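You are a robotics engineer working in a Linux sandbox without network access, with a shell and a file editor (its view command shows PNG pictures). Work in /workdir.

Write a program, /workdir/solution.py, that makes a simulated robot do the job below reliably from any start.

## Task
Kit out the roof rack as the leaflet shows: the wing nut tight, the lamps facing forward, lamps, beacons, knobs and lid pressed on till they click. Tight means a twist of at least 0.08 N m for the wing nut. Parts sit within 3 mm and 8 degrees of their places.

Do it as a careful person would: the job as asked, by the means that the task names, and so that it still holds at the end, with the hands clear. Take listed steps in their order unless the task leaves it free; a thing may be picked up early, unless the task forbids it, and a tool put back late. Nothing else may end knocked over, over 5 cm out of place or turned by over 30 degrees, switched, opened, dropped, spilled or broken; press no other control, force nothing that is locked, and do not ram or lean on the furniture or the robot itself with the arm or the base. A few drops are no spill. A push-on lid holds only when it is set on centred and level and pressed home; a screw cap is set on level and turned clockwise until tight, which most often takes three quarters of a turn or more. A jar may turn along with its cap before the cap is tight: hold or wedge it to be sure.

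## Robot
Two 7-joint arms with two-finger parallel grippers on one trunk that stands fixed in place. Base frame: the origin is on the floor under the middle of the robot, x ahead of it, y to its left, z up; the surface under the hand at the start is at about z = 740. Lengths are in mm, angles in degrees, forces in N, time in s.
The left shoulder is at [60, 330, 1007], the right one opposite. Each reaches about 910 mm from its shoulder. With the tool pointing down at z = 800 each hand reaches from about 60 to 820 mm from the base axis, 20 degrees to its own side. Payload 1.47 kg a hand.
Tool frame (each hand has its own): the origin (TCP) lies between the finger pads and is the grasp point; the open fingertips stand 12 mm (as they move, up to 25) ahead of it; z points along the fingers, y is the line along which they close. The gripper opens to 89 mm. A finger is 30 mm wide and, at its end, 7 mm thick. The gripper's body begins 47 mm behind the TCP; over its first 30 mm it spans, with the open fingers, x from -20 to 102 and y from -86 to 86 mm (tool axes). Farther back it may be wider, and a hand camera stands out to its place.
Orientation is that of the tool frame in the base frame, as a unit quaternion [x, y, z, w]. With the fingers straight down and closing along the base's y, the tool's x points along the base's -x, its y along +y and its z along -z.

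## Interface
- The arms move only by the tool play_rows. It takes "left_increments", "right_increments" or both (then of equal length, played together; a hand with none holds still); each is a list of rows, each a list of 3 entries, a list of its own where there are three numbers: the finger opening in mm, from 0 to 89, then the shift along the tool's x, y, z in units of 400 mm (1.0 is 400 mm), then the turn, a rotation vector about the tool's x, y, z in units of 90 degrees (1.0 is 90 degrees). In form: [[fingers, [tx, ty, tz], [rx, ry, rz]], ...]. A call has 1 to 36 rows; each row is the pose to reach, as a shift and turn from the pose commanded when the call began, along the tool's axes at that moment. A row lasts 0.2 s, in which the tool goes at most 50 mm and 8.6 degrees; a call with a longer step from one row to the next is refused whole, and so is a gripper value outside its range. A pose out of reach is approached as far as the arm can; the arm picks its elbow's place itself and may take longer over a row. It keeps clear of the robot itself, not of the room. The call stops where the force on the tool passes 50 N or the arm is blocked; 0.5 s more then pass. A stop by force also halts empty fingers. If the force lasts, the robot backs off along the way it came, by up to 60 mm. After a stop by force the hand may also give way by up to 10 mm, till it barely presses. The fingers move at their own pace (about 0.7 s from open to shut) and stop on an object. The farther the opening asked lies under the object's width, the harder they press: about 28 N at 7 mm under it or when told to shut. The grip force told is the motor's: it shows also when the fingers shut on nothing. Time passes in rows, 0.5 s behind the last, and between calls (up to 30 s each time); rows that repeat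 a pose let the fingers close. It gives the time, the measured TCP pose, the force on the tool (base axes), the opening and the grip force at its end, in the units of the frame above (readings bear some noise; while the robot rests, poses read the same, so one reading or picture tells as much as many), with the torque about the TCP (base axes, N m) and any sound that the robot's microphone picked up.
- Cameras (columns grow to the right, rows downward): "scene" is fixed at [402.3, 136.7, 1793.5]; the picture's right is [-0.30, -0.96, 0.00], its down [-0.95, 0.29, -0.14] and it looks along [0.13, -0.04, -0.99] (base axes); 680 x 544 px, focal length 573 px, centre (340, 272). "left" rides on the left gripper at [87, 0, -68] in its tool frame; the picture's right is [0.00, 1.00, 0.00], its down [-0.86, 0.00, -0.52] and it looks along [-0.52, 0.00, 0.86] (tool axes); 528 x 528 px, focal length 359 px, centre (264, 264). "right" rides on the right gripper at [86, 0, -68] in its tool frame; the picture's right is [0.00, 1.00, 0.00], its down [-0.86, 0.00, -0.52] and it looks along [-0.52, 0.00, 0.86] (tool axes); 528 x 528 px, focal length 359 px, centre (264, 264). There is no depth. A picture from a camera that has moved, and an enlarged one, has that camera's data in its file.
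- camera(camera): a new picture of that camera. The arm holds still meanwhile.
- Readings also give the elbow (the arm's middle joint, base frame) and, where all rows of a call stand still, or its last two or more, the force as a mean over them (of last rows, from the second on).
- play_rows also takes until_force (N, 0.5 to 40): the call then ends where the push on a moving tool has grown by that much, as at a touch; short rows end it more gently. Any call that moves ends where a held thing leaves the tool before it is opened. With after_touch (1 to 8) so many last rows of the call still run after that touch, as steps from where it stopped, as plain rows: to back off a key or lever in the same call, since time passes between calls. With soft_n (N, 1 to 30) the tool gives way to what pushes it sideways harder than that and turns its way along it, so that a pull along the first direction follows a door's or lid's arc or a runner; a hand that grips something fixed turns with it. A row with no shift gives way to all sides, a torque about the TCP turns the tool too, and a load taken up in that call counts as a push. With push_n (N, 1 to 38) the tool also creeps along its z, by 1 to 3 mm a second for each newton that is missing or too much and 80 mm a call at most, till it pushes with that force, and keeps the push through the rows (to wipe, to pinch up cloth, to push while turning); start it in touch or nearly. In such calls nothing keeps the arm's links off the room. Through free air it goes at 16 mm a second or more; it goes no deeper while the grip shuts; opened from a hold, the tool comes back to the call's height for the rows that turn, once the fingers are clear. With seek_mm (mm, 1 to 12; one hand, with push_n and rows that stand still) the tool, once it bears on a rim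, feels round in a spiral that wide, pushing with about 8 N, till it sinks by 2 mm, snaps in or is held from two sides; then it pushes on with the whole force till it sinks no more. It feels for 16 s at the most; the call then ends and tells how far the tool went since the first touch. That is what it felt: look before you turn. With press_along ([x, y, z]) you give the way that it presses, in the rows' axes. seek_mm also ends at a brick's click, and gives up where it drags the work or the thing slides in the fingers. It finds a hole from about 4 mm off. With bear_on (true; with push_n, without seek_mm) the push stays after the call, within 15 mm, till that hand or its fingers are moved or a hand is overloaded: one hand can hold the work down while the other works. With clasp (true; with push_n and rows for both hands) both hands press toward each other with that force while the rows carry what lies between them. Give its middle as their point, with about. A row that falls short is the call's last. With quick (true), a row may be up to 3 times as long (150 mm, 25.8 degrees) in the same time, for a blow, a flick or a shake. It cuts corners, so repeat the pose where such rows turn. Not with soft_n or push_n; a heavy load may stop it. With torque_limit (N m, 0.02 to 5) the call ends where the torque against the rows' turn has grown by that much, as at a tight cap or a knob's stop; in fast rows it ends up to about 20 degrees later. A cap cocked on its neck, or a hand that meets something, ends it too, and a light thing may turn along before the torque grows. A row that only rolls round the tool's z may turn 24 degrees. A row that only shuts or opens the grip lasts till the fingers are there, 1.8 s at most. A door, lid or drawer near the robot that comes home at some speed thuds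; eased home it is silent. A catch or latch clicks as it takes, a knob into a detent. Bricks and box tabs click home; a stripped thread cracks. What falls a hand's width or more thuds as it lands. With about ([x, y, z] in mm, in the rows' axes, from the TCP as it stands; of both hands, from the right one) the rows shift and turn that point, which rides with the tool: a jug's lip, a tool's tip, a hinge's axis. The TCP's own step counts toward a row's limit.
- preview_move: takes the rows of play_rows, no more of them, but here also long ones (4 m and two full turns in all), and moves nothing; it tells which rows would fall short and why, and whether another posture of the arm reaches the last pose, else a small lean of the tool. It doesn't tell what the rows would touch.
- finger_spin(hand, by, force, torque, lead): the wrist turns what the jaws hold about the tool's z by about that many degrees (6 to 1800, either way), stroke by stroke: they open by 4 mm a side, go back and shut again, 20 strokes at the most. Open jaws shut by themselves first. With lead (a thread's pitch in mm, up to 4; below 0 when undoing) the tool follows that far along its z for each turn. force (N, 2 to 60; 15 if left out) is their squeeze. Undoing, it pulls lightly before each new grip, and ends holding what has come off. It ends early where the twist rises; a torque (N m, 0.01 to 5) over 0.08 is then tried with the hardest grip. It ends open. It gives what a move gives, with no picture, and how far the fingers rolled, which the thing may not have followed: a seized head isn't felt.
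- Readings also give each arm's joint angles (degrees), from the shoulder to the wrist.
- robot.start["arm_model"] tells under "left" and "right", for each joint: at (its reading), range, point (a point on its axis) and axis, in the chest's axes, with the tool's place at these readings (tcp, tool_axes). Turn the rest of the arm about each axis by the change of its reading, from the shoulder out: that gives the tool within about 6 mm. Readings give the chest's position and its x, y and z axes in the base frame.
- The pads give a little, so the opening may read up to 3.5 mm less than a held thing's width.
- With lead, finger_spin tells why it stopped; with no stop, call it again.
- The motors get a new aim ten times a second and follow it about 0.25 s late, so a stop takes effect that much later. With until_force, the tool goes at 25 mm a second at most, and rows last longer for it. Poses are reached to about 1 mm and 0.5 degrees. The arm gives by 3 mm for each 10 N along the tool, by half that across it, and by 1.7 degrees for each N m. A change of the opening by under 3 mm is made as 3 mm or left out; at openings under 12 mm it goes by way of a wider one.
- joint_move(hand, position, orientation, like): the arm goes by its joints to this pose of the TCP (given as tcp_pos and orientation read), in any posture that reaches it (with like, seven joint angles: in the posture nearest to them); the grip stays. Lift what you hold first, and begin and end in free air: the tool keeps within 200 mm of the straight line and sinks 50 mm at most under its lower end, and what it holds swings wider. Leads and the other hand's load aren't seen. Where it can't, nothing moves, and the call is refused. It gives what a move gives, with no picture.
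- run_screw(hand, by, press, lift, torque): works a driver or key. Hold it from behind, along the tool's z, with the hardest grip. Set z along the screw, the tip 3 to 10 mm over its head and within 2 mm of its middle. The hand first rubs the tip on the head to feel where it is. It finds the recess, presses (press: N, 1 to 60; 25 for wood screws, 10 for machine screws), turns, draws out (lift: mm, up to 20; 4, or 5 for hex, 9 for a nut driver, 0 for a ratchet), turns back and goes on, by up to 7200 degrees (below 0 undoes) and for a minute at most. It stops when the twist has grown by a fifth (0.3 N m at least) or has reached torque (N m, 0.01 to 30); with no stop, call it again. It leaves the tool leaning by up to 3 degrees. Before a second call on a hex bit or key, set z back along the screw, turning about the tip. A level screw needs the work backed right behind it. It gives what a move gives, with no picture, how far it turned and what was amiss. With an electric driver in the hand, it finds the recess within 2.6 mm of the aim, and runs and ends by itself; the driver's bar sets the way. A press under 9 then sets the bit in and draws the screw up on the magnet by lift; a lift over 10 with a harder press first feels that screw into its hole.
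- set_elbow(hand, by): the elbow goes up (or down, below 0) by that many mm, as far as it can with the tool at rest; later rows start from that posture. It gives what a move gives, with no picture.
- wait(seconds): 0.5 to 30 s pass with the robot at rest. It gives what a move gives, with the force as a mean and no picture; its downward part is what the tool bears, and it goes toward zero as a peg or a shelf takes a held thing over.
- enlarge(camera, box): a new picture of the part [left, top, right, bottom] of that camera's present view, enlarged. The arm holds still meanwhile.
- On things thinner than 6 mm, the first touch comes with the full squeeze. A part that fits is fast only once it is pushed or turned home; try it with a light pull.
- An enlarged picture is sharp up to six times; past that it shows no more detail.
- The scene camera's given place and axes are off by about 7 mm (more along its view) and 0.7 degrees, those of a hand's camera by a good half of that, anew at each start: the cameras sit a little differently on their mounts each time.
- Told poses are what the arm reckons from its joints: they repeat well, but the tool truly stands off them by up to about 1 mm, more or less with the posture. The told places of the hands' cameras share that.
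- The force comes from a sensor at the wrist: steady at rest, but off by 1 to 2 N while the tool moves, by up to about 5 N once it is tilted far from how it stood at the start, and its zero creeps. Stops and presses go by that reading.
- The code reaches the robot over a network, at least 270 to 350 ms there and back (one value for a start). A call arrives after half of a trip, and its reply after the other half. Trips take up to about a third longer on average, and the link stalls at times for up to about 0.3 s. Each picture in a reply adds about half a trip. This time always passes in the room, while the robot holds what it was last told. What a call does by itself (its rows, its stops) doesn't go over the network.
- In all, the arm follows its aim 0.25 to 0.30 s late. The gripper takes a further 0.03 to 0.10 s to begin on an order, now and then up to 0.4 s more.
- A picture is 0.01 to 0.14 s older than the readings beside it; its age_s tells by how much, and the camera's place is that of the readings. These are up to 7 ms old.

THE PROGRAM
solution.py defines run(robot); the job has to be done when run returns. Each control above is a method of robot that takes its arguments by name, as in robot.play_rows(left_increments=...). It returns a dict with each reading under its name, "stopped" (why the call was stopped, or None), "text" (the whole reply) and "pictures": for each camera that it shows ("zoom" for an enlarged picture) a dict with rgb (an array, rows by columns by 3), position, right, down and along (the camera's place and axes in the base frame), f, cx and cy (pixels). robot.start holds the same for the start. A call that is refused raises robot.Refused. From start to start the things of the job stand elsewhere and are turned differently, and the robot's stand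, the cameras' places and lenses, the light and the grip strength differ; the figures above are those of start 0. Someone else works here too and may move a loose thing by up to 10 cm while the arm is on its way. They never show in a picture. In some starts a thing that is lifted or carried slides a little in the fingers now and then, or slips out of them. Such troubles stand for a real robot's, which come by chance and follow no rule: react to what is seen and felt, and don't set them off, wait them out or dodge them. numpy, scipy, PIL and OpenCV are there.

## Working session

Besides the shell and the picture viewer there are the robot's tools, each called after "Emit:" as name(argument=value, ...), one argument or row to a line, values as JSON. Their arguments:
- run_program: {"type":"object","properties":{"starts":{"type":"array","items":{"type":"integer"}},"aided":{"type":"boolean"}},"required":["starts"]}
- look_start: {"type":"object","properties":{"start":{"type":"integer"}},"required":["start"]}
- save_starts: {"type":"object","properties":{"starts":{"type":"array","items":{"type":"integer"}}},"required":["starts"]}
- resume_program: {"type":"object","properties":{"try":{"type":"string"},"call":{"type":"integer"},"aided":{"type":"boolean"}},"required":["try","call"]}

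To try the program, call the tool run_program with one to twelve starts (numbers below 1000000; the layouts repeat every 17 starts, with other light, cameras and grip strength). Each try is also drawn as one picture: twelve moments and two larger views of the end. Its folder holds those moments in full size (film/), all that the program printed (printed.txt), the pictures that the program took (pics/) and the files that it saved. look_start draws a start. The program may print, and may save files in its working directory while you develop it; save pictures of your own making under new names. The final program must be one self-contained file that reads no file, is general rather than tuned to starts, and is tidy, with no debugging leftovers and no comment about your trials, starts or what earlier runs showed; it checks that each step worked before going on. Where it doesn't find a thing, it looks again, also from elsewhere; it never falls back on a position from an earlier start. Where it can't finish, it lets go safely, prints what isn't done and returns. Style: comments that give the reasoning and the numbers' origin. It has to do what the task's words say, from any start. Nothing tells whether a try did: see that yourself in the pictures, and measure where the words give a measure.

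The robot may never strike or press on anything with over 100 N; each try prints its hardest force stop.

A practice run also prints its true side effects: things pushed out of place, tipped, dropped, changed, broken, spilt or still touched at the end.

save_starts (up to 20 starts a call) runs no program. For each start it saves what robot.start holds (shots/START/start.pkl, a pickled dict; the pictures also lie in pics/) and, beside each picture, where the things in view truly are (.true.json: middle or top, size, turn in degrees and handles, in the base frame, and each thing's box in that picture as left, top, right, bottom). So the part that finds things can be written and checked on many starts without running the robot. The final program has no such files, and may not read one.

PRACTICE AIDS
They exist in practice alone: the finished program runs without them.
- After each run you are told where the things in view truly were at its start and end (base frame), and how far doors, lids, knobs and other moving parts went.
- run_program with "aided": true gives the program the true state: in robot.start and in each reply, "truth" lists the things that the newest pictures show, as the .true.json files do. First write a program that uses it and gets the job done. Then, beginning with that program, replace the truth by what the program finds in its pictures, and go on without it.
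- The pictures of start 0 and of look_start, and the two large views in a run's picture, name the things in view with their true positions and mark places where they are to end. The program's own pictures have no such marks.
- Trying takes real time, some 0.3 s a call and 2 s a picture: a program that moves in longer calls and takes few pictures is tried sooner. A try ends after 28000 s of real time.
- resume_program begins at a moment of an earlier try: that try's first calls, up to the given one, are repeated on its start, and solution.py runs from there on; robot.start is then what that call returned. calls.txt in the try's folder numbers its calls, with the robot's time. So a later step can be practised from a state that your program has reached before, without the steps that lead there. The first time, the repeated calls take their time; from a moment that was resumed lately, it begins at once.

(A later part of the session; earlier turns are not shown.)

```bash
cd /workdir; cat src/g_planner.py src/h_eyes.py
```

```text
# ---------------------------------------------------------------------------------------------
# Planning: which hand takes a part how, and where it puts it down.
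# ---------------------------------------------------------------------------------------------

# A move takes a part with a tool pose in the part's own frame, and leaves it at a pose.
Move = collections.namedtuple('Move', 'price arm start grip width end')
PICK_PLAY, RELEASE_PLAY = 7, 5    # by how much the fingers stand wider than the part


@functools.cache
def grips_of(kind):
    """All ways to hold a kind of part: tool poses in its frame by direction and place on the pad,
    each direction's width and firmness, and a price that rises as the pads cover less of their patch."""
    places = box((0, -5, 5, -9, 9, -12, 12), [0], (-9, -4, 0, 1.5, 3, 4.5, 6.5, 9, 12))
    tools, holds, prices = [], [], []
    for hold in kind.holds:
        patch = box(*(np.linspace(low, high, 1 + 15 * (high > low)) for low, high in (hold.xs, hold.ys, hold.zs)))
        jaw, tip = shift(patch.mean(0)) @ swing(Y, hold.closing), fingertip(hold.width)
        covers = []
        for flip, pitch in itertools.product((0, 180), range(-180, 180, 5)):
            T = jaw @ turn(Y, pitch) @ turn(Z, flip) @ poses(np.eye(3), places - tip * Z)
            x, _, z = np.moveaxis((patch - T[:, None, :3, 3]) @ T[:, :3, :3], -1, 0)
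            # The part must stay short of the links behind the fingers.
            deepest = tip - ((kind.shape.corners - T[:, None, :3, 3]) @ T[0, :3, 2]).min(1)
            covers.append(((np.abs(x) < 14) & (z < tip - 1.3) & (z > tip - 36)).mean(1) * (deepest < 50))
            tools.append(T)
            holds.append(hold)
        share = np.array(covers) / np.max(covers)
        prices.append(np.where(share > 0.3, 3 / np.maximum(share, 0.3) + np.abs(places[:, 0]) / 6, np.inf))
    return np.array(tools), np.array([h.width for h in holds]), np.array([h.firm for h in holds]), np.vstack(prices)


def alike(kind, T):
    """The poses that look like this one. A round part is first rolled so that its y lies level."""
    if kind.fold == 0 and np.hypot(*T[2, :2]) > 0.02:
        T = T @ turn(Z, np.degrees(np.arctan2(T[2, 1], T[2, 0])))
    return np.array([T @ turn(Z, yaw) for yaw in np.arange(0, 360, 360 / (kind.fold or 24))])


class Planner:
    """Plans the next move of a part toward its place. A part that does not stand upright is first
    stood on a free spot of the board: it is taken with the hand leaning one way and put down
    with it leaning the other way. Where no arm reaches for that, it is first laid down anew."""

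    def __init__(self, scene, arms, part, shunned):
        self.scene, self.arms, self.part, self.kind, self.shunned = scene, arms, part, part.kind, shunned
        self.room = Room(scene, part)
        self.grips, self.widths, self.firm, self.prices = grips_of(part.kind)

    def table(self, places, play, wanted=True, lean_price=0.04):
        """The price of holding the part at each of these poses, by arm, pose and grip."""
        tools = places[:, None] @ self.grips[:, 0]
        lean = angle_between(tools[..., :3, 2], -Z)
        slant = np.degrees(np.arcsin(np.abs(tools[..., 2, 1]).clip(0, 1)))
        possible = (lean < 72) & (slant < 32)
        price = np.full(lean.shape + self.prices.shape[1:], np.inf)
        for width in set(self.widths):
            i, j, k = np.nonzero((possible & (self.widths == width))[..., None] & np.isfinite(self.prices) & wanted)
            price[i, j, k] = self.room.crowding(places[i] @ self.grips[j, k], width, min(width + play, 89))
        price += (lean_price * lean + 0.08 * slant)[..., None]
        i, j = np.nonzero(np.isfinite(price).any(2))
        tools = places[i] @ self.grips[j, price[i, j].argmin(1)]
        strain = np.full((len(self.arms),) + lean.shape, np.inf)
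        for a, arm in enumerate(self.arms if len(i) else []):
            strain[a, i, j] = arm.chain.strain(tools, self.room)
            for side, T in self.shunned:
                same = (angle_between(tools[:, :3, 0], T[:3, 0]) < 8) & (angle_between(tools[:, :3, 2], T[:3, 2]) < 8)
                strain[a, i, j] += 15 * (same & (side == arm.side) & (np.linalg.norm(tools[:, :3, 3] - T[:3, 3], axis=1) < 40))
        return (price + strain[..., None]).astype('f4')

    def cheapest(self, starts, taking, ends, leaving):
        """The cheapest move by two tables, or None."""
        total = taking.min(1) + self.prices + leaving.min(1)
        a, j, k = np.unravel_index(total.argmin(), total.shape)
        if not np.isfinite(total[a, j, k]):
            return None
        start, end = starts[taking[a, :, j, k].argmin()], ends[leaving[a, :, j, k].argmin()]
        return Move(total[a, j, k], self.arms[a], start, self.grips[j, k], self.widths[j], end)

    def onward(self, places, leaving):
        """For each of these poses, the price of the cheapest move from it."""
        taking = self.table(places, PICK_PLAY, np.isfinite(leaving).any((0, 1)))
        return (taking + (self.prices + leaving.min(1))[:, None]).min((0, 2, 3))

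    def spots(self):
        """A roomy spot on the board to either side of the rack, as near the robot as may be."""
        relief, rack = self.scene.relief(self.part), self.scene.rack
        raised = relief.heights > rack[2, 3] + BOARD + 1
        space = Relief(relief.centre, cv2.distanceTransform((~raised).astype('u1'), cv2.DIST_L2, 5))
        spots = []
        for side in 1, -1:
            grid = moved(rack, box(np.arange(-145, 135, 5), side * np.arange(100, 280, 5), [BOARD]))
            merit = np.minimum(space.at(grid), 75) - 0.1 * np.linalg.norm(grid[:, :2] - [520, 100 * side], axis=1)
            spots.append(grid[np.where(space.at(grid) > self.kind.shape.radius + 8, merit, merit - 100).argmax()])
        return spots

    def resting(self, rest, spots, short=0, coming=Z):
        """Poses on these spots with that side up, at all yaws, and short of it by so many degrees."""
        R = swing(rest, Z)
        if short:
            R = R @ turn(np.cross(coming, rest), short)
        corners = moved(R, self.kind.shape.corners - self.kind.shape.middle)
        places = [shift(spot - corners[:, 2].min() * Z) @ turn(Z, yaw) @ R @ shift(-self.kind.shape.middle)
                  for spot in spots for yaw in range(0, 360, 30)]
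        return np.array(places)

    def setting_down(self, rest, spots, coming, later, wanted):
        """Poses and table for putting the part down with that side up, with the later prices added."""
        shorts = (0, self.kind.rock / 2, self.kind.rock) if 45 < angle_between(coming, rest) < 135 else (0,)
        ends = np.concatenate([self.resting(rest, spots, short, coming) for short in shorts])
        extra = np.concatenate([later + 8 * short / max(self.kind.rock, 1) for short in shorts])
        ends, extra = ends[np.isfinite(extra)], extra[np.isfinite(extra)]
        if not len(ends):
            raise Stuck(f'there is no spot from which the {self.kind.name} could go on')
        return ends, self.table(ends, PICK_PLAY, wanted) + extra[:, None, None].astype('f4')

    def plan(self, goal):
        """Returns the next move, and whether it ends at the goal."""
        starts, goals = alike(self.kind, self.part.pose), alike(self.kind, goal)
        taking = self.table(starts, PICK_PLAY)
        wanted = np.isfinite(taking).any((0, 1))
        mounting = self.table(goals, RELEASE_PLAY, self.firm[:, None], lean_price=0.2)
        up = starts[0][2, :3]
        direct = self.cheapest(starts, taking, goals, mounting) if up[2] > np.cos(np.radians(32)) else None
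        if direct and direct.price < 25:
            return direct, True
        spots = self.spots()
        from_upright = self.onward(self.resting(Z, spots), mounting)
        moves = [self.cheapest(starts, taking, *self.setting_down(Z, spots, up, from_upright, wanted))]
        if direct and (not moves[0] or direct.price < moves[0].price + 10):
            return direct, True
        # Laying it down anew is one more move, which is given the price of 10 for its own risks.
        if up[2] < 0.5 and any(r[2] == 0 for r in self.kind.rests) and (not moves[0] or moves[0].price > 45):
            rest = min((r for r in self.kind.rests if r[2] == 0), key=lambda r: angle_between(r, up))
            from_lying = self.onward(self.resting(rest, spots), self.setting_down(Z, spots, rest, from_upright, True)[1])
            moves.append(self.cheapest(starts, taking, *self.setting_down(rest, spots, up, from_lying + 10, wanted)))
        if not any(moves):
            raise Stuck(f'no hand can take the {self.kind.name} as it lies')
        return min((move for move in moves if move), key=lambda move: move.price), False


# ---------------------------------------------------------------------------------------------
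# Looking: the survey of the table, and close looks at single parts.
# ---------------------------------------------------------------------------------------------

DOWN = turn(Y, 180)    # fingers straight down, the camera on the robot's side


def aimed(R, spot, distance):
    """The tool pose, turned as R, at which the camera looks at a spot from that far."""
    return shift(spot - moved(R @ MOUNT, distance * Z)) @ R


class Eyes:
    """Moves the cameras about and keeps the scene up to date."""

    def __init__(self, robot):
        self.arms = [Arm(robot, side) for side in ('left', 'right')]
        self.scene, self.working = None, None

    def park(self, arm):
        """Out to its own side, where the other arm never comes."""
        aside = pose((turn(Z, 180) @ DOWN)[:3, :3], arm.chain.shoulder * [1, 1.55, 1] + [210, 0, 40])
        if np.linalg.norm(arm.tool[:3, 3] - aside[:3, 3]) > 30:
            arm.travel(aside, Room(self.scene))

    def travel(self, arm, goal, opening=None):
        if arm is not self.working:
            self.park(self.arms[arm is self.arms[0]])
            self.working = arm
        arm.travel(goal, Room(self.scene), opening)

    def find_station(self):
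        """Finds the rack roughly, from where the hands are or else from higher up and farther out."""
        # The hands start over the table, whose height the task gives as about 740.
        views = []
        for step in None, (-40, 0, 60), (60, 60, 0), (60, -120, 0):
            for arm in self.arms:
                if step:
                    arm.move(shift(step) @ arm.tool, 40)
                views.append(arm.picture())
            rack = find_rack(views, 740)
            if rack is not None:
                self.scene = Scene(rack, find_leaflet(views, rack))
                return
        raise Stuck('the rack is nowhere to be seen')

    def sweep(self, arm, spots, yaw=180):
        """Whole pictures from 330 mm over these spots of the board, given in the rack's frame."""
        views, room = [], Room(self.scene)
        for x, y in spots:
            spot = moved(self.scene.rack, np.array([x, y, BOARD]))
            # Straight down if the arm can, else more and more from its own side.
            R = turn(Z, yaw) @ DOWN @ turn(Y, 31.16)
            away = np.cross(spot - arm.chain.shoulder, Z)
            goals = np.array([aimed(turn(away, lean) @ R, spot, 330) for lean in (0, 12, 24, 36, 48)])
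            fine = np.isfinite(arm.chain.strain(goals, room) + room.crowding(goals, 89, 89))
            if fine.any():
                self.travel(arm, goals[fine.argmax()], 89)
                views.append(arm.picture())
        return views

    def sweep_table(self, arm, yaw=180):
        side = np.sign(arm.chain.shoulder[1])
        return self.sweep(arm, [(x, side * y) for x, y in ((-130, 260), (120, 260), (120, 70), (-130, 70))], yaw)

    def go_and_see(self, spot, distance, part=None, seen_from=(), arms=None):
        """Brings a camera to where it has a clear view of a spot, from another side than before."""
        room, options = Room(self.scene), []
        hiding = self.scene.relief(part)
        for arm in arms or self.arms:
            away = np.cross(spot - arm.chain.shoulder, Z)
            goals = np.array([aimed(turn(away, lean) @ turn(Z, yaw) @ DOWN, spot, distance)
                              for lean in (0, 15, 30, 45) for yaw in range(0, 360, 20)])
            rays = -(goals @ MOUNT)[:, :3, 2]
            line = spot + np.arange(12, 90, 3.)[:, None, None] * rays
            price = arm.chain.strain(goals, room) + room.crowding(goals, 89, 89)
            price += 15 * (line[..., 2] < hiding.at(line) + 4).any(0) + np.abs(angle_between(rays, Z) - 35) / 4
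            price += np.degrees(np.abs(arm.chain.solve(goals)[0] - arm.joints).max(1)) / 40 + 4 * (arm is not self.working)
            for view in seen_from:
                price += (55 - angle_between(rays, view.pose[:3, 3] - spot)).clip(0) / 2
            options.append((price.min(), arm, goals[price.argmin()]))
        price, arm, goal = min(options, key=lambda option: option[0])
        if not np.isfinite(price):
            raise Stuck('no camera can be brought to a place that has to be seen')
        self.travel(arm, goal, 89)
        return arm

    def feel_height(self, arm, rack):
        """Touches the lamp bar between its pins with shut fingers. Returns the deck's height as
        the arm reckons it, and a picture of the fingers half shut."""
        turns = np.array([rack @ shift(LAMP_PINS[0][0], 0, BAR + fingertip(0)) @ turn(Z, yaw) @ DOWN for yaw in (0, 180)])
        touch = turns[arm.chain.strain(turns, Room(self.scene)).argmin()]
        self.travel(arm, shift(0, 0, 45) @ touch, 20)
        fingers = arm.picture()
        arm.move(shift(0, 0, 12) @ touch, 8, 0)
        before = arm.force
        if not arm.move(shift(0, 0, -7) @ touch, 1, until_force=3):
            raise Stuck('the lamp bar was not felt where it was seen')
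        # The arm gives by 0.3 mm for each newton.
        height = arm.tool[2, 3] + 0.0 * (arm.force - before)[2] - fingertip(arm.gap) - BAR
        arm.move(shift(0, 0, 45) @ touch, 10)
        return height, fingers

    def calibrate(self, arm, views):
        """Finds where the camera sits on this hand, and the rack's pose as this arm reckons it."""
        arm.lens.mount = find_fingers(views[-2:])
        rack, sides = self.scene.rack, []
        for _ in range(3):
            self.go_and_see(moved(rack, np.array([-30, 0, 0])), 270, seen_from=sides or views[-1:], arms=[arm])
            sides.append(arm.picture())
        rack = fit_rack(sides, rack, [9, 9, 6, 0.2, 0.2, 2], (12, 3, 1.5), slide=True)[0]
        arm.lens.mount, rack, _ = calibrate(views[-2:], sides + views[-2:], rack, 6)
        rack[2, 3], fingers = self.feel_height(arm, rack)
        arm.lens.mount, arm.rack, share = calibrate(views[-2:] + [fingers], sides + views[-2:], rack, 0.3)
        note('calibrated', arm.side, share, rack[2, 3], six(arm.rack), six(inverse(MOUNT) @ arm.lens.mount))  # DEV
        if share < 0.35:
            raise Stuck(f'the rack does not fit the pictures of the {arm.side} camera')
        arm.lens.grey = deck_colour(sides + views[-2:], arm.rack)

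    def survey(self):
        """Calibrates both cameras and looks for all parts."""
        self.find_station()
        views = []
        for arm in self.arms:
            own = self.sweep_table(arm)
            self.calibrate(arm, own)
            views += own
        left, right = (arm.rack for arm in self.arms)
        rack = pose(left[:3, :3], (left[:3, 3] + right[:3, 3]) / 2)
        self.scene = Scene(rack, find_leaflet(views, rack))
        doubts = {part: self.scene.search(part, views) for part in self.scene.parts}
        note('survey', [(p.kind.name, f and round(f.colour, 2)) for p, f in doubts.items()])  # DEV
        for part, found in doubts.items():
            if found is None or found.colour < SURE:
                with contextlib.suppress(Stuck):
                    self.locate(part, views)

    def look_at(self, part):
        """Takes close looks at a part from two sides. Returns whether it is there."""
        spot, radius, views = part.middle, part.kind.shape.radius, []
        for _ in range(2):
            arm = self.go_and_see(spot, 170 + radius, part, views)
            if not views:
                self.note_changes(arm.picture(), part)
            views.append(arm.picture(spot[None], radius + 14))
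        found = Finder(self.scene, part, views, spot).best(part.pose)
        show('look', part, views, found)  # DEV
        part.pose = found.pose if found and found.colour > LIKELY else None
        return part.pose is not None

    def note_changes(self, view, but):
        """Marks the loose parts that a whole picture no longer shows where they were."""
        for part in self.scene.others(but):
            if part.place is None:
                colour, seen = Finder(self.scene, part, [view], part.middle).agreement(part.pose)
                if seen > 0.7 and colour < -0.2:
                    note('gone', part.kind.name, part.middle, colour)  # DEV
                    part.doubted = True

    def locate(self, part, views=()):
        """Finds out just how a part lies. If it is not where it was, looks round that place, then
        all over the table, then all over it again from the other side."""
        last, part.doubted = None if part.pose is None else part.middle, False
        if last is not None and self.look_at(part):
            return
        last = part.left_at if last is None else last

        def nearby():
            if last is None:
                return []
            arm = self.go_and_see(last, 330, part)
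            first = arm.picture()
            return [first, self.go_and_see(last, 330, part, [first]).picture()]

        for look in (lambda: views, nearby, lambda: [v for arm in self.arms for v in self.sweep_table(arm)],
                     lambda: [v for arm in self.arms for v in self.sweep_table(arm, 90) + self.sweep_table(arm, 270)]):
            pictures, wrong = look(), []
            while pictures and len(wrong) < 3 and self.scene.search(part, pictures, wrong):
                wrong.append(part.middle)
                if self.look_at(part):
                    return
        raise Stuck(f'the {part.kind.name} is nowhere to be seen')
```

```bash
cd /workdir; cat src/i_job.py dev/hooks.py dev/rv.py dev/om.py dev/ed.py dev/plan.py
```

```text
# ---------------------------------------------------------------------------------------------
# The job.
# ---------------------------------------------------------------------------------------------

# A step of the leaflet: the part, its place on the rack (x and y, height, yaw), how far over that
# place it first meets its pin or frame, and how it is made fast.
Step = collections.namedtuple('Step', 'kind at height yaw lead fixing')
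LADDER_PLACE = tuple(np.mean(LADDER_PINS, 0))
STEPS = ([Step(WHEEL, STUD, 0, 0, 41, None), Step(NUT, STUD, 30, 0, 11, 'screw'),
          Step(LADDER, LADDER_PLACE, 7, 0, 20, None), Step(LADDER, LADDER_PLACE, 13, 0, 14, None)]
         + [Step(KNOB, at, 19, 0, 8, 'press') for at in LADDER_PINS]
         + [Step(BEACON, at, 13, 0, 6.3, 'press') for at in POSTS]
         + [Step(COOLER, COOLER_FRAME, 0, 90, 6.2, None), Step(LID, COOLER_FRAME, 20, 90, 6, 'press'),
            Step(EXTINGUISHER, SMALL_RING, 0, -90, 9, None), Step(BOTTLE, BIG_RING, 0, 0, 9, None)]
         + [Step(can, at, 0, -90, 7, None) for can, at in zip(CANS, CAN_FRAMES)]
         + [Step(LAMP, at, BAR, 0, 7.2, 'press') for at in LAMP_PINS])


def place_of(step):
    return shift(*step.at, step.height) @ turn(Z, step.yaw)


def raised(T, height):
    return shift(0, 0, height) @ T


class Job:
    def __init__(self, robot):
        self.eyes = Eyes(robot)
        self.arms = self.eyes.arms
        self.shunned = []    # tool poses at which something went wrong
        self.done = []       # (step, part)

    @property
    def scene(self):
        return self.eyes.scene

    @staticmethod
    def way_out(tool, width, part, T):
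        """How far the hand has to back off till its fingers are 10 mm over the part."""
        tips = moved(tool, hand_points(width, min(width + PICK_PLAY, 89))[0])
        return moved(T, part.kind.shape.corners)[:, 2].max() - tips[:, 2].min() + 10

    def take(self, part, move):
        """Takes a part, after a last look from right above it."""
        arm, tool = move.arm, move.start @ move.grip
        way = self.way_out(tool, move.width, part, move.start)
        self.eyes.travel(arm, backed_off(tool, way + 10), 89)
        view = arm.picture(moved(move.start, part.kind.shape.corners), 8)
        found = Finder(self.scene, part, [view], part.middle).confirm(move.start)
        show('hover', part, [view], found, move.start)  # DEV
        if found is None:
            raise Stuck(f'the {part.kind.name} is no longer where it was')
        tool = found.pose @ move.grip
        # The fingers take 0.7 s to come in, so four rows pass before the hand goes down.
        over = backed_off(tool, way)
        arm.play([*paced(np.array([arm.tool, over]), 5), *[over] * 3], move.width + PICK_PLAY)
        stopped = arm.move(tool, 5, until_force=6)
        if not stopped:
            arm.grip(move.width - 8)
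        if stopped or not move.width - 4.5 < arm.gap < move.width + 1.5:
            self.shunned.append((arm.side, tool))
            self.let_go(arm, move.width + PICK_PLAY, way)
            raise Stuck(f'the {part.kind.name} did not come between the fingers')
        part.left_at, part.pose, arm.load = part.middle, None, (part, inverse(move.grip))
        arm.move(backed_off(tool, way), 8)

    def let_go(self, arm, opening, way):
        """Opens the fingers and backs off."""
        arm.grip(opening)
        if arm.load:
            part, held = arm.load
            part.pose, arm.load = arm.tool @ held, None
        arm.move(backed_off(arm.tool, way), 8)

    def bring(self, arm, end, height):
        """Carries the load to that height over a pose and looks how it sits in the fingers.
        Returns the tool pose that puts it there."""
        part, held = arm.load
        self.eyes.travel(arm, raised(end @ inverse(held), height))
        view = arm.picture(moved(arm.tool @ held, part.kind.shape.corners), 8)
        found = Finder(self.scene, part, [view], moved(view.tool @ held, part.kind.shape.middle)).in_hand(view.tool, held)
        show('held', part, [view], found, view.tool @ held)  # DEV
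        arm.load = part, inverse(view.tool) @ found.pose
        return end @ inverse(arm.load[1])

    def set_down(self, part, move):
        """Puts the part down on the board."""
        arm = move.arm
        tool = self.bring(arm, move.end, 25)
        arm.move(raised(tool, 4), 8)
        arm.move(raised(tool, -3), 1, until_force=2.5)
        self.let_go(arm, move.width + PICK_PLAY, self.way_out(tool, move.width, part, move.end))

    def mount(self, part, move, step):
        """Puts the part in its place and makes it fast."""
        arm = move.arm
        end = arm.rack @ inverse(self.scene.rack) @ move.end
        tool = self.bring(arm, end, step.lead + 12)
        experiment(self, arm, part, move, step, tool, end)  # DEV

    def is_home(self, part, step):
        """Whether the part sits in its place."""
        goal = self.scene.rack @ place_of(step)
        off = min((inverse(goal) @ T for T in alike(part.kind, part.pose)), key=lambda T: np.linalg.norm(rotation_vector(T)))
        note('home?', part.kind.name, six(off))  # DEV
        turned = angle_between(off[:3, 2], Z) if part.kind.fold == 0 or part.kind is NUT else np.linalg.norm(rotation_vector(off))
        return np.linalg.norm(off[:3, 3]) < 2.2 and turned < 6

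    def do(self, step):
        loose = [part for part in self.scene.parts if part.kind is step.kind and part.place is None]
        part = loose[0]
        for _ in range(9):
            try:
                self.eyes.locate(part)
                if self.is_home(part, step):
                    part.place = place_of(step)
                    return
                for other in self.scene.others(part):
                    if other.doubted:
                        self.eyes.locate(other)
                move, last = Planner(self.scene, self.arms, part, self.shunned).plan(self.scene.rack @ place_of(step))
                note('move', part.kind.name, move.arm.side, move.price, move.width, last, six(move.start @ move.grip), six(move.end @ move.grip))  # DEV
                self.take(part, move)
                if last:
                    self.mount(part, move, step)
                else:
                    self.set_down(part, move)
            except Stuck as trouble:
                print(trouble)
                raise  # DEV
        raise Stuck(f'the {step.kind.name} would not go in its place')
# dev hooks, exec'd into the solution's namespace by solution.py
import pickle, sys, os, time, re
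np.set_printoptions(precision=2,suppress=True,linewidth=200)
LOGF=None; CALLS=[0]; NV=[0]; T0=time.time(); NOW=[0]
def six(T): return np.r_[T[:3,3],rotation_vector(T)]
def note(*a):
    global LOGF
    if LOGF is None: LOGF=open('log.txt','a',buffering=1)
    print(f'#{CALLS[0]} t{NOW[0]:.0f} r{time.time()-T0:.0f}',*[round(float(x),2) if isinstance(x,(float,np.floating)) else x for x in a],file=LOGF)
def trace(arm,reply):
    NOW[0]=reply['t']
    extra=[l for l in reply['text'].split('\n') if l and not re.match(r"(left_|right_|chest|t: |left joints|right joints|stopped)",l)]
    note('   .',arm.side[0],arm.tool[:3,3].round(1),'gap',arm.gap,'F',arm.force,'M',np.round(arm.torque,3).tolist(),(reply['stopped'] or '').split('; the commanded')[0],' / '.join(extra)[:400])
def keep(arm,view,picture):
    NV[0]+=1; view.n=NV[0]; view.call=CALLS[0]
    os.makedirs('v',exist_ok=True)
    meta={k:v for k,v in picture.items() if k!='rgb'}
    pickle.dump(dict(meta=meta,png=cv2.imencode('.png',picture['rgb'])[1],gap=arm.gap,side=arm.side,mount=arm.lens.mount,grey=arm.lens.grey,truth=TRUTH[0]),open(f'v/{CALLS[0]:04d}.pkl','wb'))
TRUTH=[None]
def overlay(view,items,gamma=.6):
    im=(255*(view.rgb[...,::-1]/255.)**gamma).astype('u1').copy()
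    for shape,T,c in items:
        C=inverse(view.pose)@T
        for u,v in view.project(moved(C,shape.points[shape.showing(inverse(C)[:3,3])]))-.5:
            if abs(u)<5000 and abs(v)<5000: cv2.circle(im,(int(u*16),int(v*16)),24,c,-1,cv2.LINE_AA,4)
    return im
def show(tag,part,views,found,before=None):
    os.makedirs('o',exist_ok=True); sh=part.kind.shape
    d=''
    if found is not None and before is not None:
        ax=pose(views[0].tool[:3,:3] if tag=='held' else np.eye(3),moved(before,sh.middle)); d=six(inverse(ax)@found.pose@inverse(before)@ax)
    tr=''
    if found is not None and TRUTH[0]:
        t=min(TRUTH[0],key=lambda t:np.linalg.norm(moved(found.pose,sh.middle)-t.get('centre',[0,0,0]))); tr=(t['name'],(moved(found.pose,sh.middle)-t['centre']).round(1).tolist(),t.get('tilt'),t.get('yaw'))
    note(tag,part.kind.name,[v.call for v in views],'none' if found is None else f'{moved(found.pose,sh.middle)} tilt {angle_between(found.pose[:3,2],Z):.1f} yaw {np.degrees(np.arctan2(found.pose[1,0],found.pose[0,0])):.0f} c{found.colour:.2f} e{found.edges:.2f}',d,tr)
    for v in views:
        im=cv2.resize(overlay(v,([(sh,before,(0,0,255))] if before is not None else [])+([(sh,found.pose,(0,255,0))] if found is not None else [])),(352,352),interpolation=cv2.INTER_AREA)
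        cv2.putText(im,f'{v.call} {tag}',(4,16),0,.55,(255,255,0),2); cv2.imwrite(f'o/{v.call:04d}_{tag}.jpg',im)
    sc=JOB[0].scene if JOB[0] else None
    if sc: pickle.dump(dict(tag=tag,part=sc.parts.index(part),views=[v.call for v in views],before=before,found=found and tuple(found),state=scene_state(sc)),open(f'v/{CALLS[0]:04d}_{tag}.pkl','wb'))
JOB=[None]
def scene_state(sc): return dict(rack=sc.rack,leaflet=sc.leaflet,parts=[{k:v for k,v in p.__dict__.items() if k!='kind'} for p in sc.parts])
def scene_from(st):
    sc=Scene(st['rack'],None); sc.leaflet=st['leaflet']; sc.fixed.add(sc.leaflet)
    for p,d in zip(sc.parts,st['parts']): p.__dict__.update(d)
    return sc
class Proxy:
    def __init__(s,r): s._r=r; s.start=r.start; s.Refused=r.Refused
    def __getattr__(s,n):
        f=getattr(s._r,n)
        def g(**k):
            CALLS[0]+=1
            r=f(**k)
            if r.get('truth'): TRUTH[0]=r['truth']
            return r
        return g
def checkpoint(job,name):
    sc=job.scene
    st=dict(calls=CALLS[0],start=START[0],scene=scene_state(sc),working=job.arms.index(job.eyes.working),
        arms=[dict({k:v for k,v in a.__dict__.items() if k not in('robot','chain','lens','load','heard')},mount=a.lens.mount,grey=a.lens.grey,load=a.load and (sc.parts.index(a.load[0]),a.load[1])) for a in job.arms])
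    pickle.dump(st,open(f'cp_{name}.pkl','wb')); note('CHECKPOINT',name)
START=[None]
def begin(robot,cp=None):
    r=Proxy(robot)
    if cp is None:
        START[0]={k:v for k,v in robot.start.items()}; job=Job(r)
    else:
        st=pickle.load(open(cp,'rb')); CALLS[0]=st['calls']; r.start=START[0]=st['start']; job=Job(r)
        job.eyes.scene=scene_from(st['scene']); job.eyes.working=job.arms[st['working']]
        for a,d in zip(job.arms,st['arms']):
            a.lens.mount,a.lens.grey,l=d.pop('mount'),d.pop('grey'),d.pop('load'); a.__dict__.update(d); a.load=l and (job.scene.parts[l[0]],l[1])
    JOB[0]=job
    return job
import sys,glob,pickle
exec(open('/workdir/dev/sol.py').read()); exec(open('/workdir/dev/hooks.py').read())
def note(*a): print(*a)
def view_of(run,call,cp=None):
    d=pickle.load(open(f'/workdir/runs/{run}/v/{call:04d}.pkl','rb')); lens=Lens(); lens.mount,lens.grey=d['mount'],d['grey']
    if cp: a=cp['arms'][d['side']=='right']; lens.mount,lens.grey=a['mount'],a['grey']
    v=View(dict(d['meta'],rgb=cv2.imdecode(d['png'],1)),lens,d['gap']); v.call=call; v.side=d['side']; v.truth=d['truth']; return v
def calls(run): return sorted(int(f[-8:-4]) for f in glob.glob(f'/workdir/runs/{run}/v/????.pkl'))
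def load_cp(run,name): return pickle.load(open(f'/workdir/runs/{run}/cp_{name}.pkl','rb'))
def event(run,call):
    f=glob.glob(f'/workdir/runs/{run}/v/{call:04d}_*.pkl')[0]; e=pickle.load(open(f,'rb')); sc=scene_from(e['state'])
    return e,sc,sc.parts[e['part']],[view_of(run,c) for c in e['views']]
def sheet(ims,cols,out='/workdir/view/a.png'):
    ims=list(ims)
    while len(ims)%cols: ims.append(np.zeros_like(ims[0]))
    cv2.imwrite(out,np.vstack([np.hstack(ims[i:i+cols]) for i in range(0,len(ims),cols)]))
PAL=dict(red=(0,0,255),orange=(0,128,255),yellow=(0,255,255),green=(0,255,0),teal=(200,200,0),blue=(255,0,0),black=(255,0,255),white=(255,255,255))
def classmap(sc,v):
    S=sc.colours(v); im=(v.rgb.mean(2,keepdims=True)*.5+np.zeros(3))
    for n,c in PAL.items():
        a=np.nan_to_num(S[n]).clip(0)[...,None]; im=im*(1-a)+a*np.array(c)
    im[np.isnan(S['black'])]*=[1,.6,.3]
    return im.astype('u1')
import sys,glob,cv2,numpy as np
# om.py run_dir lo hi [cols] : montage of overlay pictures
fs=[]
for a in sys.argv[1:]:
    d,r=a.split(':'); 
    for part in r.split(','):
        lo,hi=(part.split('-')+[part])[:2] if '-' in part else (part,part)
        fs+=[f for f in sorted(glob.glob(f'/workdir/runs/{d}/o/*.jpg')) if int(lo)<=int(f.split('/')[-1][:4])<=int(hi)]
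ims=[cv2.imread(f) for f in fs]; c=min(4 if len(ims)<=12 else 6,len(ims))
if c==6: ims=[cv2.resize(i,(264,264),interpolation=cv2.INTER_AREA) for i in ims]
while len(ims)%c: ims.append(ims[0]*0)
cv2.imwrite('/workdir/view/a.png',np.vstack([np.hstack(ims[i:i+c]) for i in range(0,len(ims),c)]))
def sub(f,a,b,n=1):
    s=open('/workdir/src/'+f).read(); assert a in s,(f,a); open('/workdir/src/'+f,'w').write(s.replace(a,b) if n==0 else s.replace(a,b,n))
def between(f,a,b,new):
    s=open('/workdir/src/'+f).read(); i=s.index(a); j=s.index(b,i) if b else len(s); open('/workdir/src/'+f,'w').write(s[:i]+new+s[j:])
from det import *
class R: pass
def setup(s):
    V,T,o,sc=scene_of(s)
    for p,P in zip(sc.parts,pickle.load(open(f'/tmp/det{s}.pkl','rb'))): p.pose=P
    r=R(); r.start=pickle.load(open(f'/workdir/shots/{s%17}/start.pkl','rb'))
    return sc,[Arm(r,h) for h in('left','right')]
GO=[(WHEEL,STUD,0,0),(NUT,STUD,41,0),(LADDER,(53,-52),7,0),(LADDER,(53,-52),13,0),(KNOB,LADDER_PINS[0],19,0),(KNOB,LADDER_PINS[1],19,0),(BEACON,POSTS[0],13,0),(BEACON,POSTS[1],13,0),
(COOLER,COOLER_FRAME,0,90),(LID,COOLER_FRAME,20,90),(EXTINGUISHER,SMALL_RING,0,-90),(BOTTLE,BIG_RING,0,0)]+[(c,a,0,-90) for c,a in zip(CANS,CAN_FRAMES)]+[(LAMP,a,12.8,0) for a in LAMP_PINS]
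if __name__=='__main__':
  for s in map(int,sys.argv[1:]):
    sc,arms=setup(s); print('==',s,sc.rack[:2,3]); done=[]
    for kind,at,z,yaw in GO:
        c=[p for p in sc.parts if p.kind is kind and p not in done]; p=c[0]; done.append(p)
        goal=sc.rack@shift(*at,z)@turn(Z,yaw); out=f'{kind.name}'; t0=time.time()
        if p.pose is not None:
          out+=f' {p.middle[:2].round()} t{angle_between(p.pose[:3,2],Z):.0f}:'
          for k in range(4):
            try: m,fin=Planner(sc,arms,p,[]).plan(goal)
            except Stuck as e: out+=' STUCK '+str(e); break
            a,b=m.start@m.grip,m.end@m.grip
            out+=f' [{m.arm.side[0]} {m.price:.0f} w{m.width:.0f} {angle_between(a[:3,2],-Z):.0f}>{angle_between(b[:3,2],-Z):.0f}'
            if fin: out+=']'; break
            rest=min(kind.rests,key=lambda r:angle_between(r,m.end[2,:3])); sh=angle_between(rest,m.end[2,:3])
            out+=f" {'up' if rest[2]==1 else 'lay'}{sh:.0f}]"
            P=about(moved(m.end,kind.shape.middle),swing(m.end[:3,:3]@rest,Z))@m.end; p.pose=shift(0,0,sc.rack[2,3]+BOARD-moved(P,kind.shape.corners)[:,2].min())@P
        p.pose=goal@shift(0,0,-11*(kind is NUT)); p.place=goal
        print(out,f'{time.time()-t0:.0f}s',flush=True)
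```

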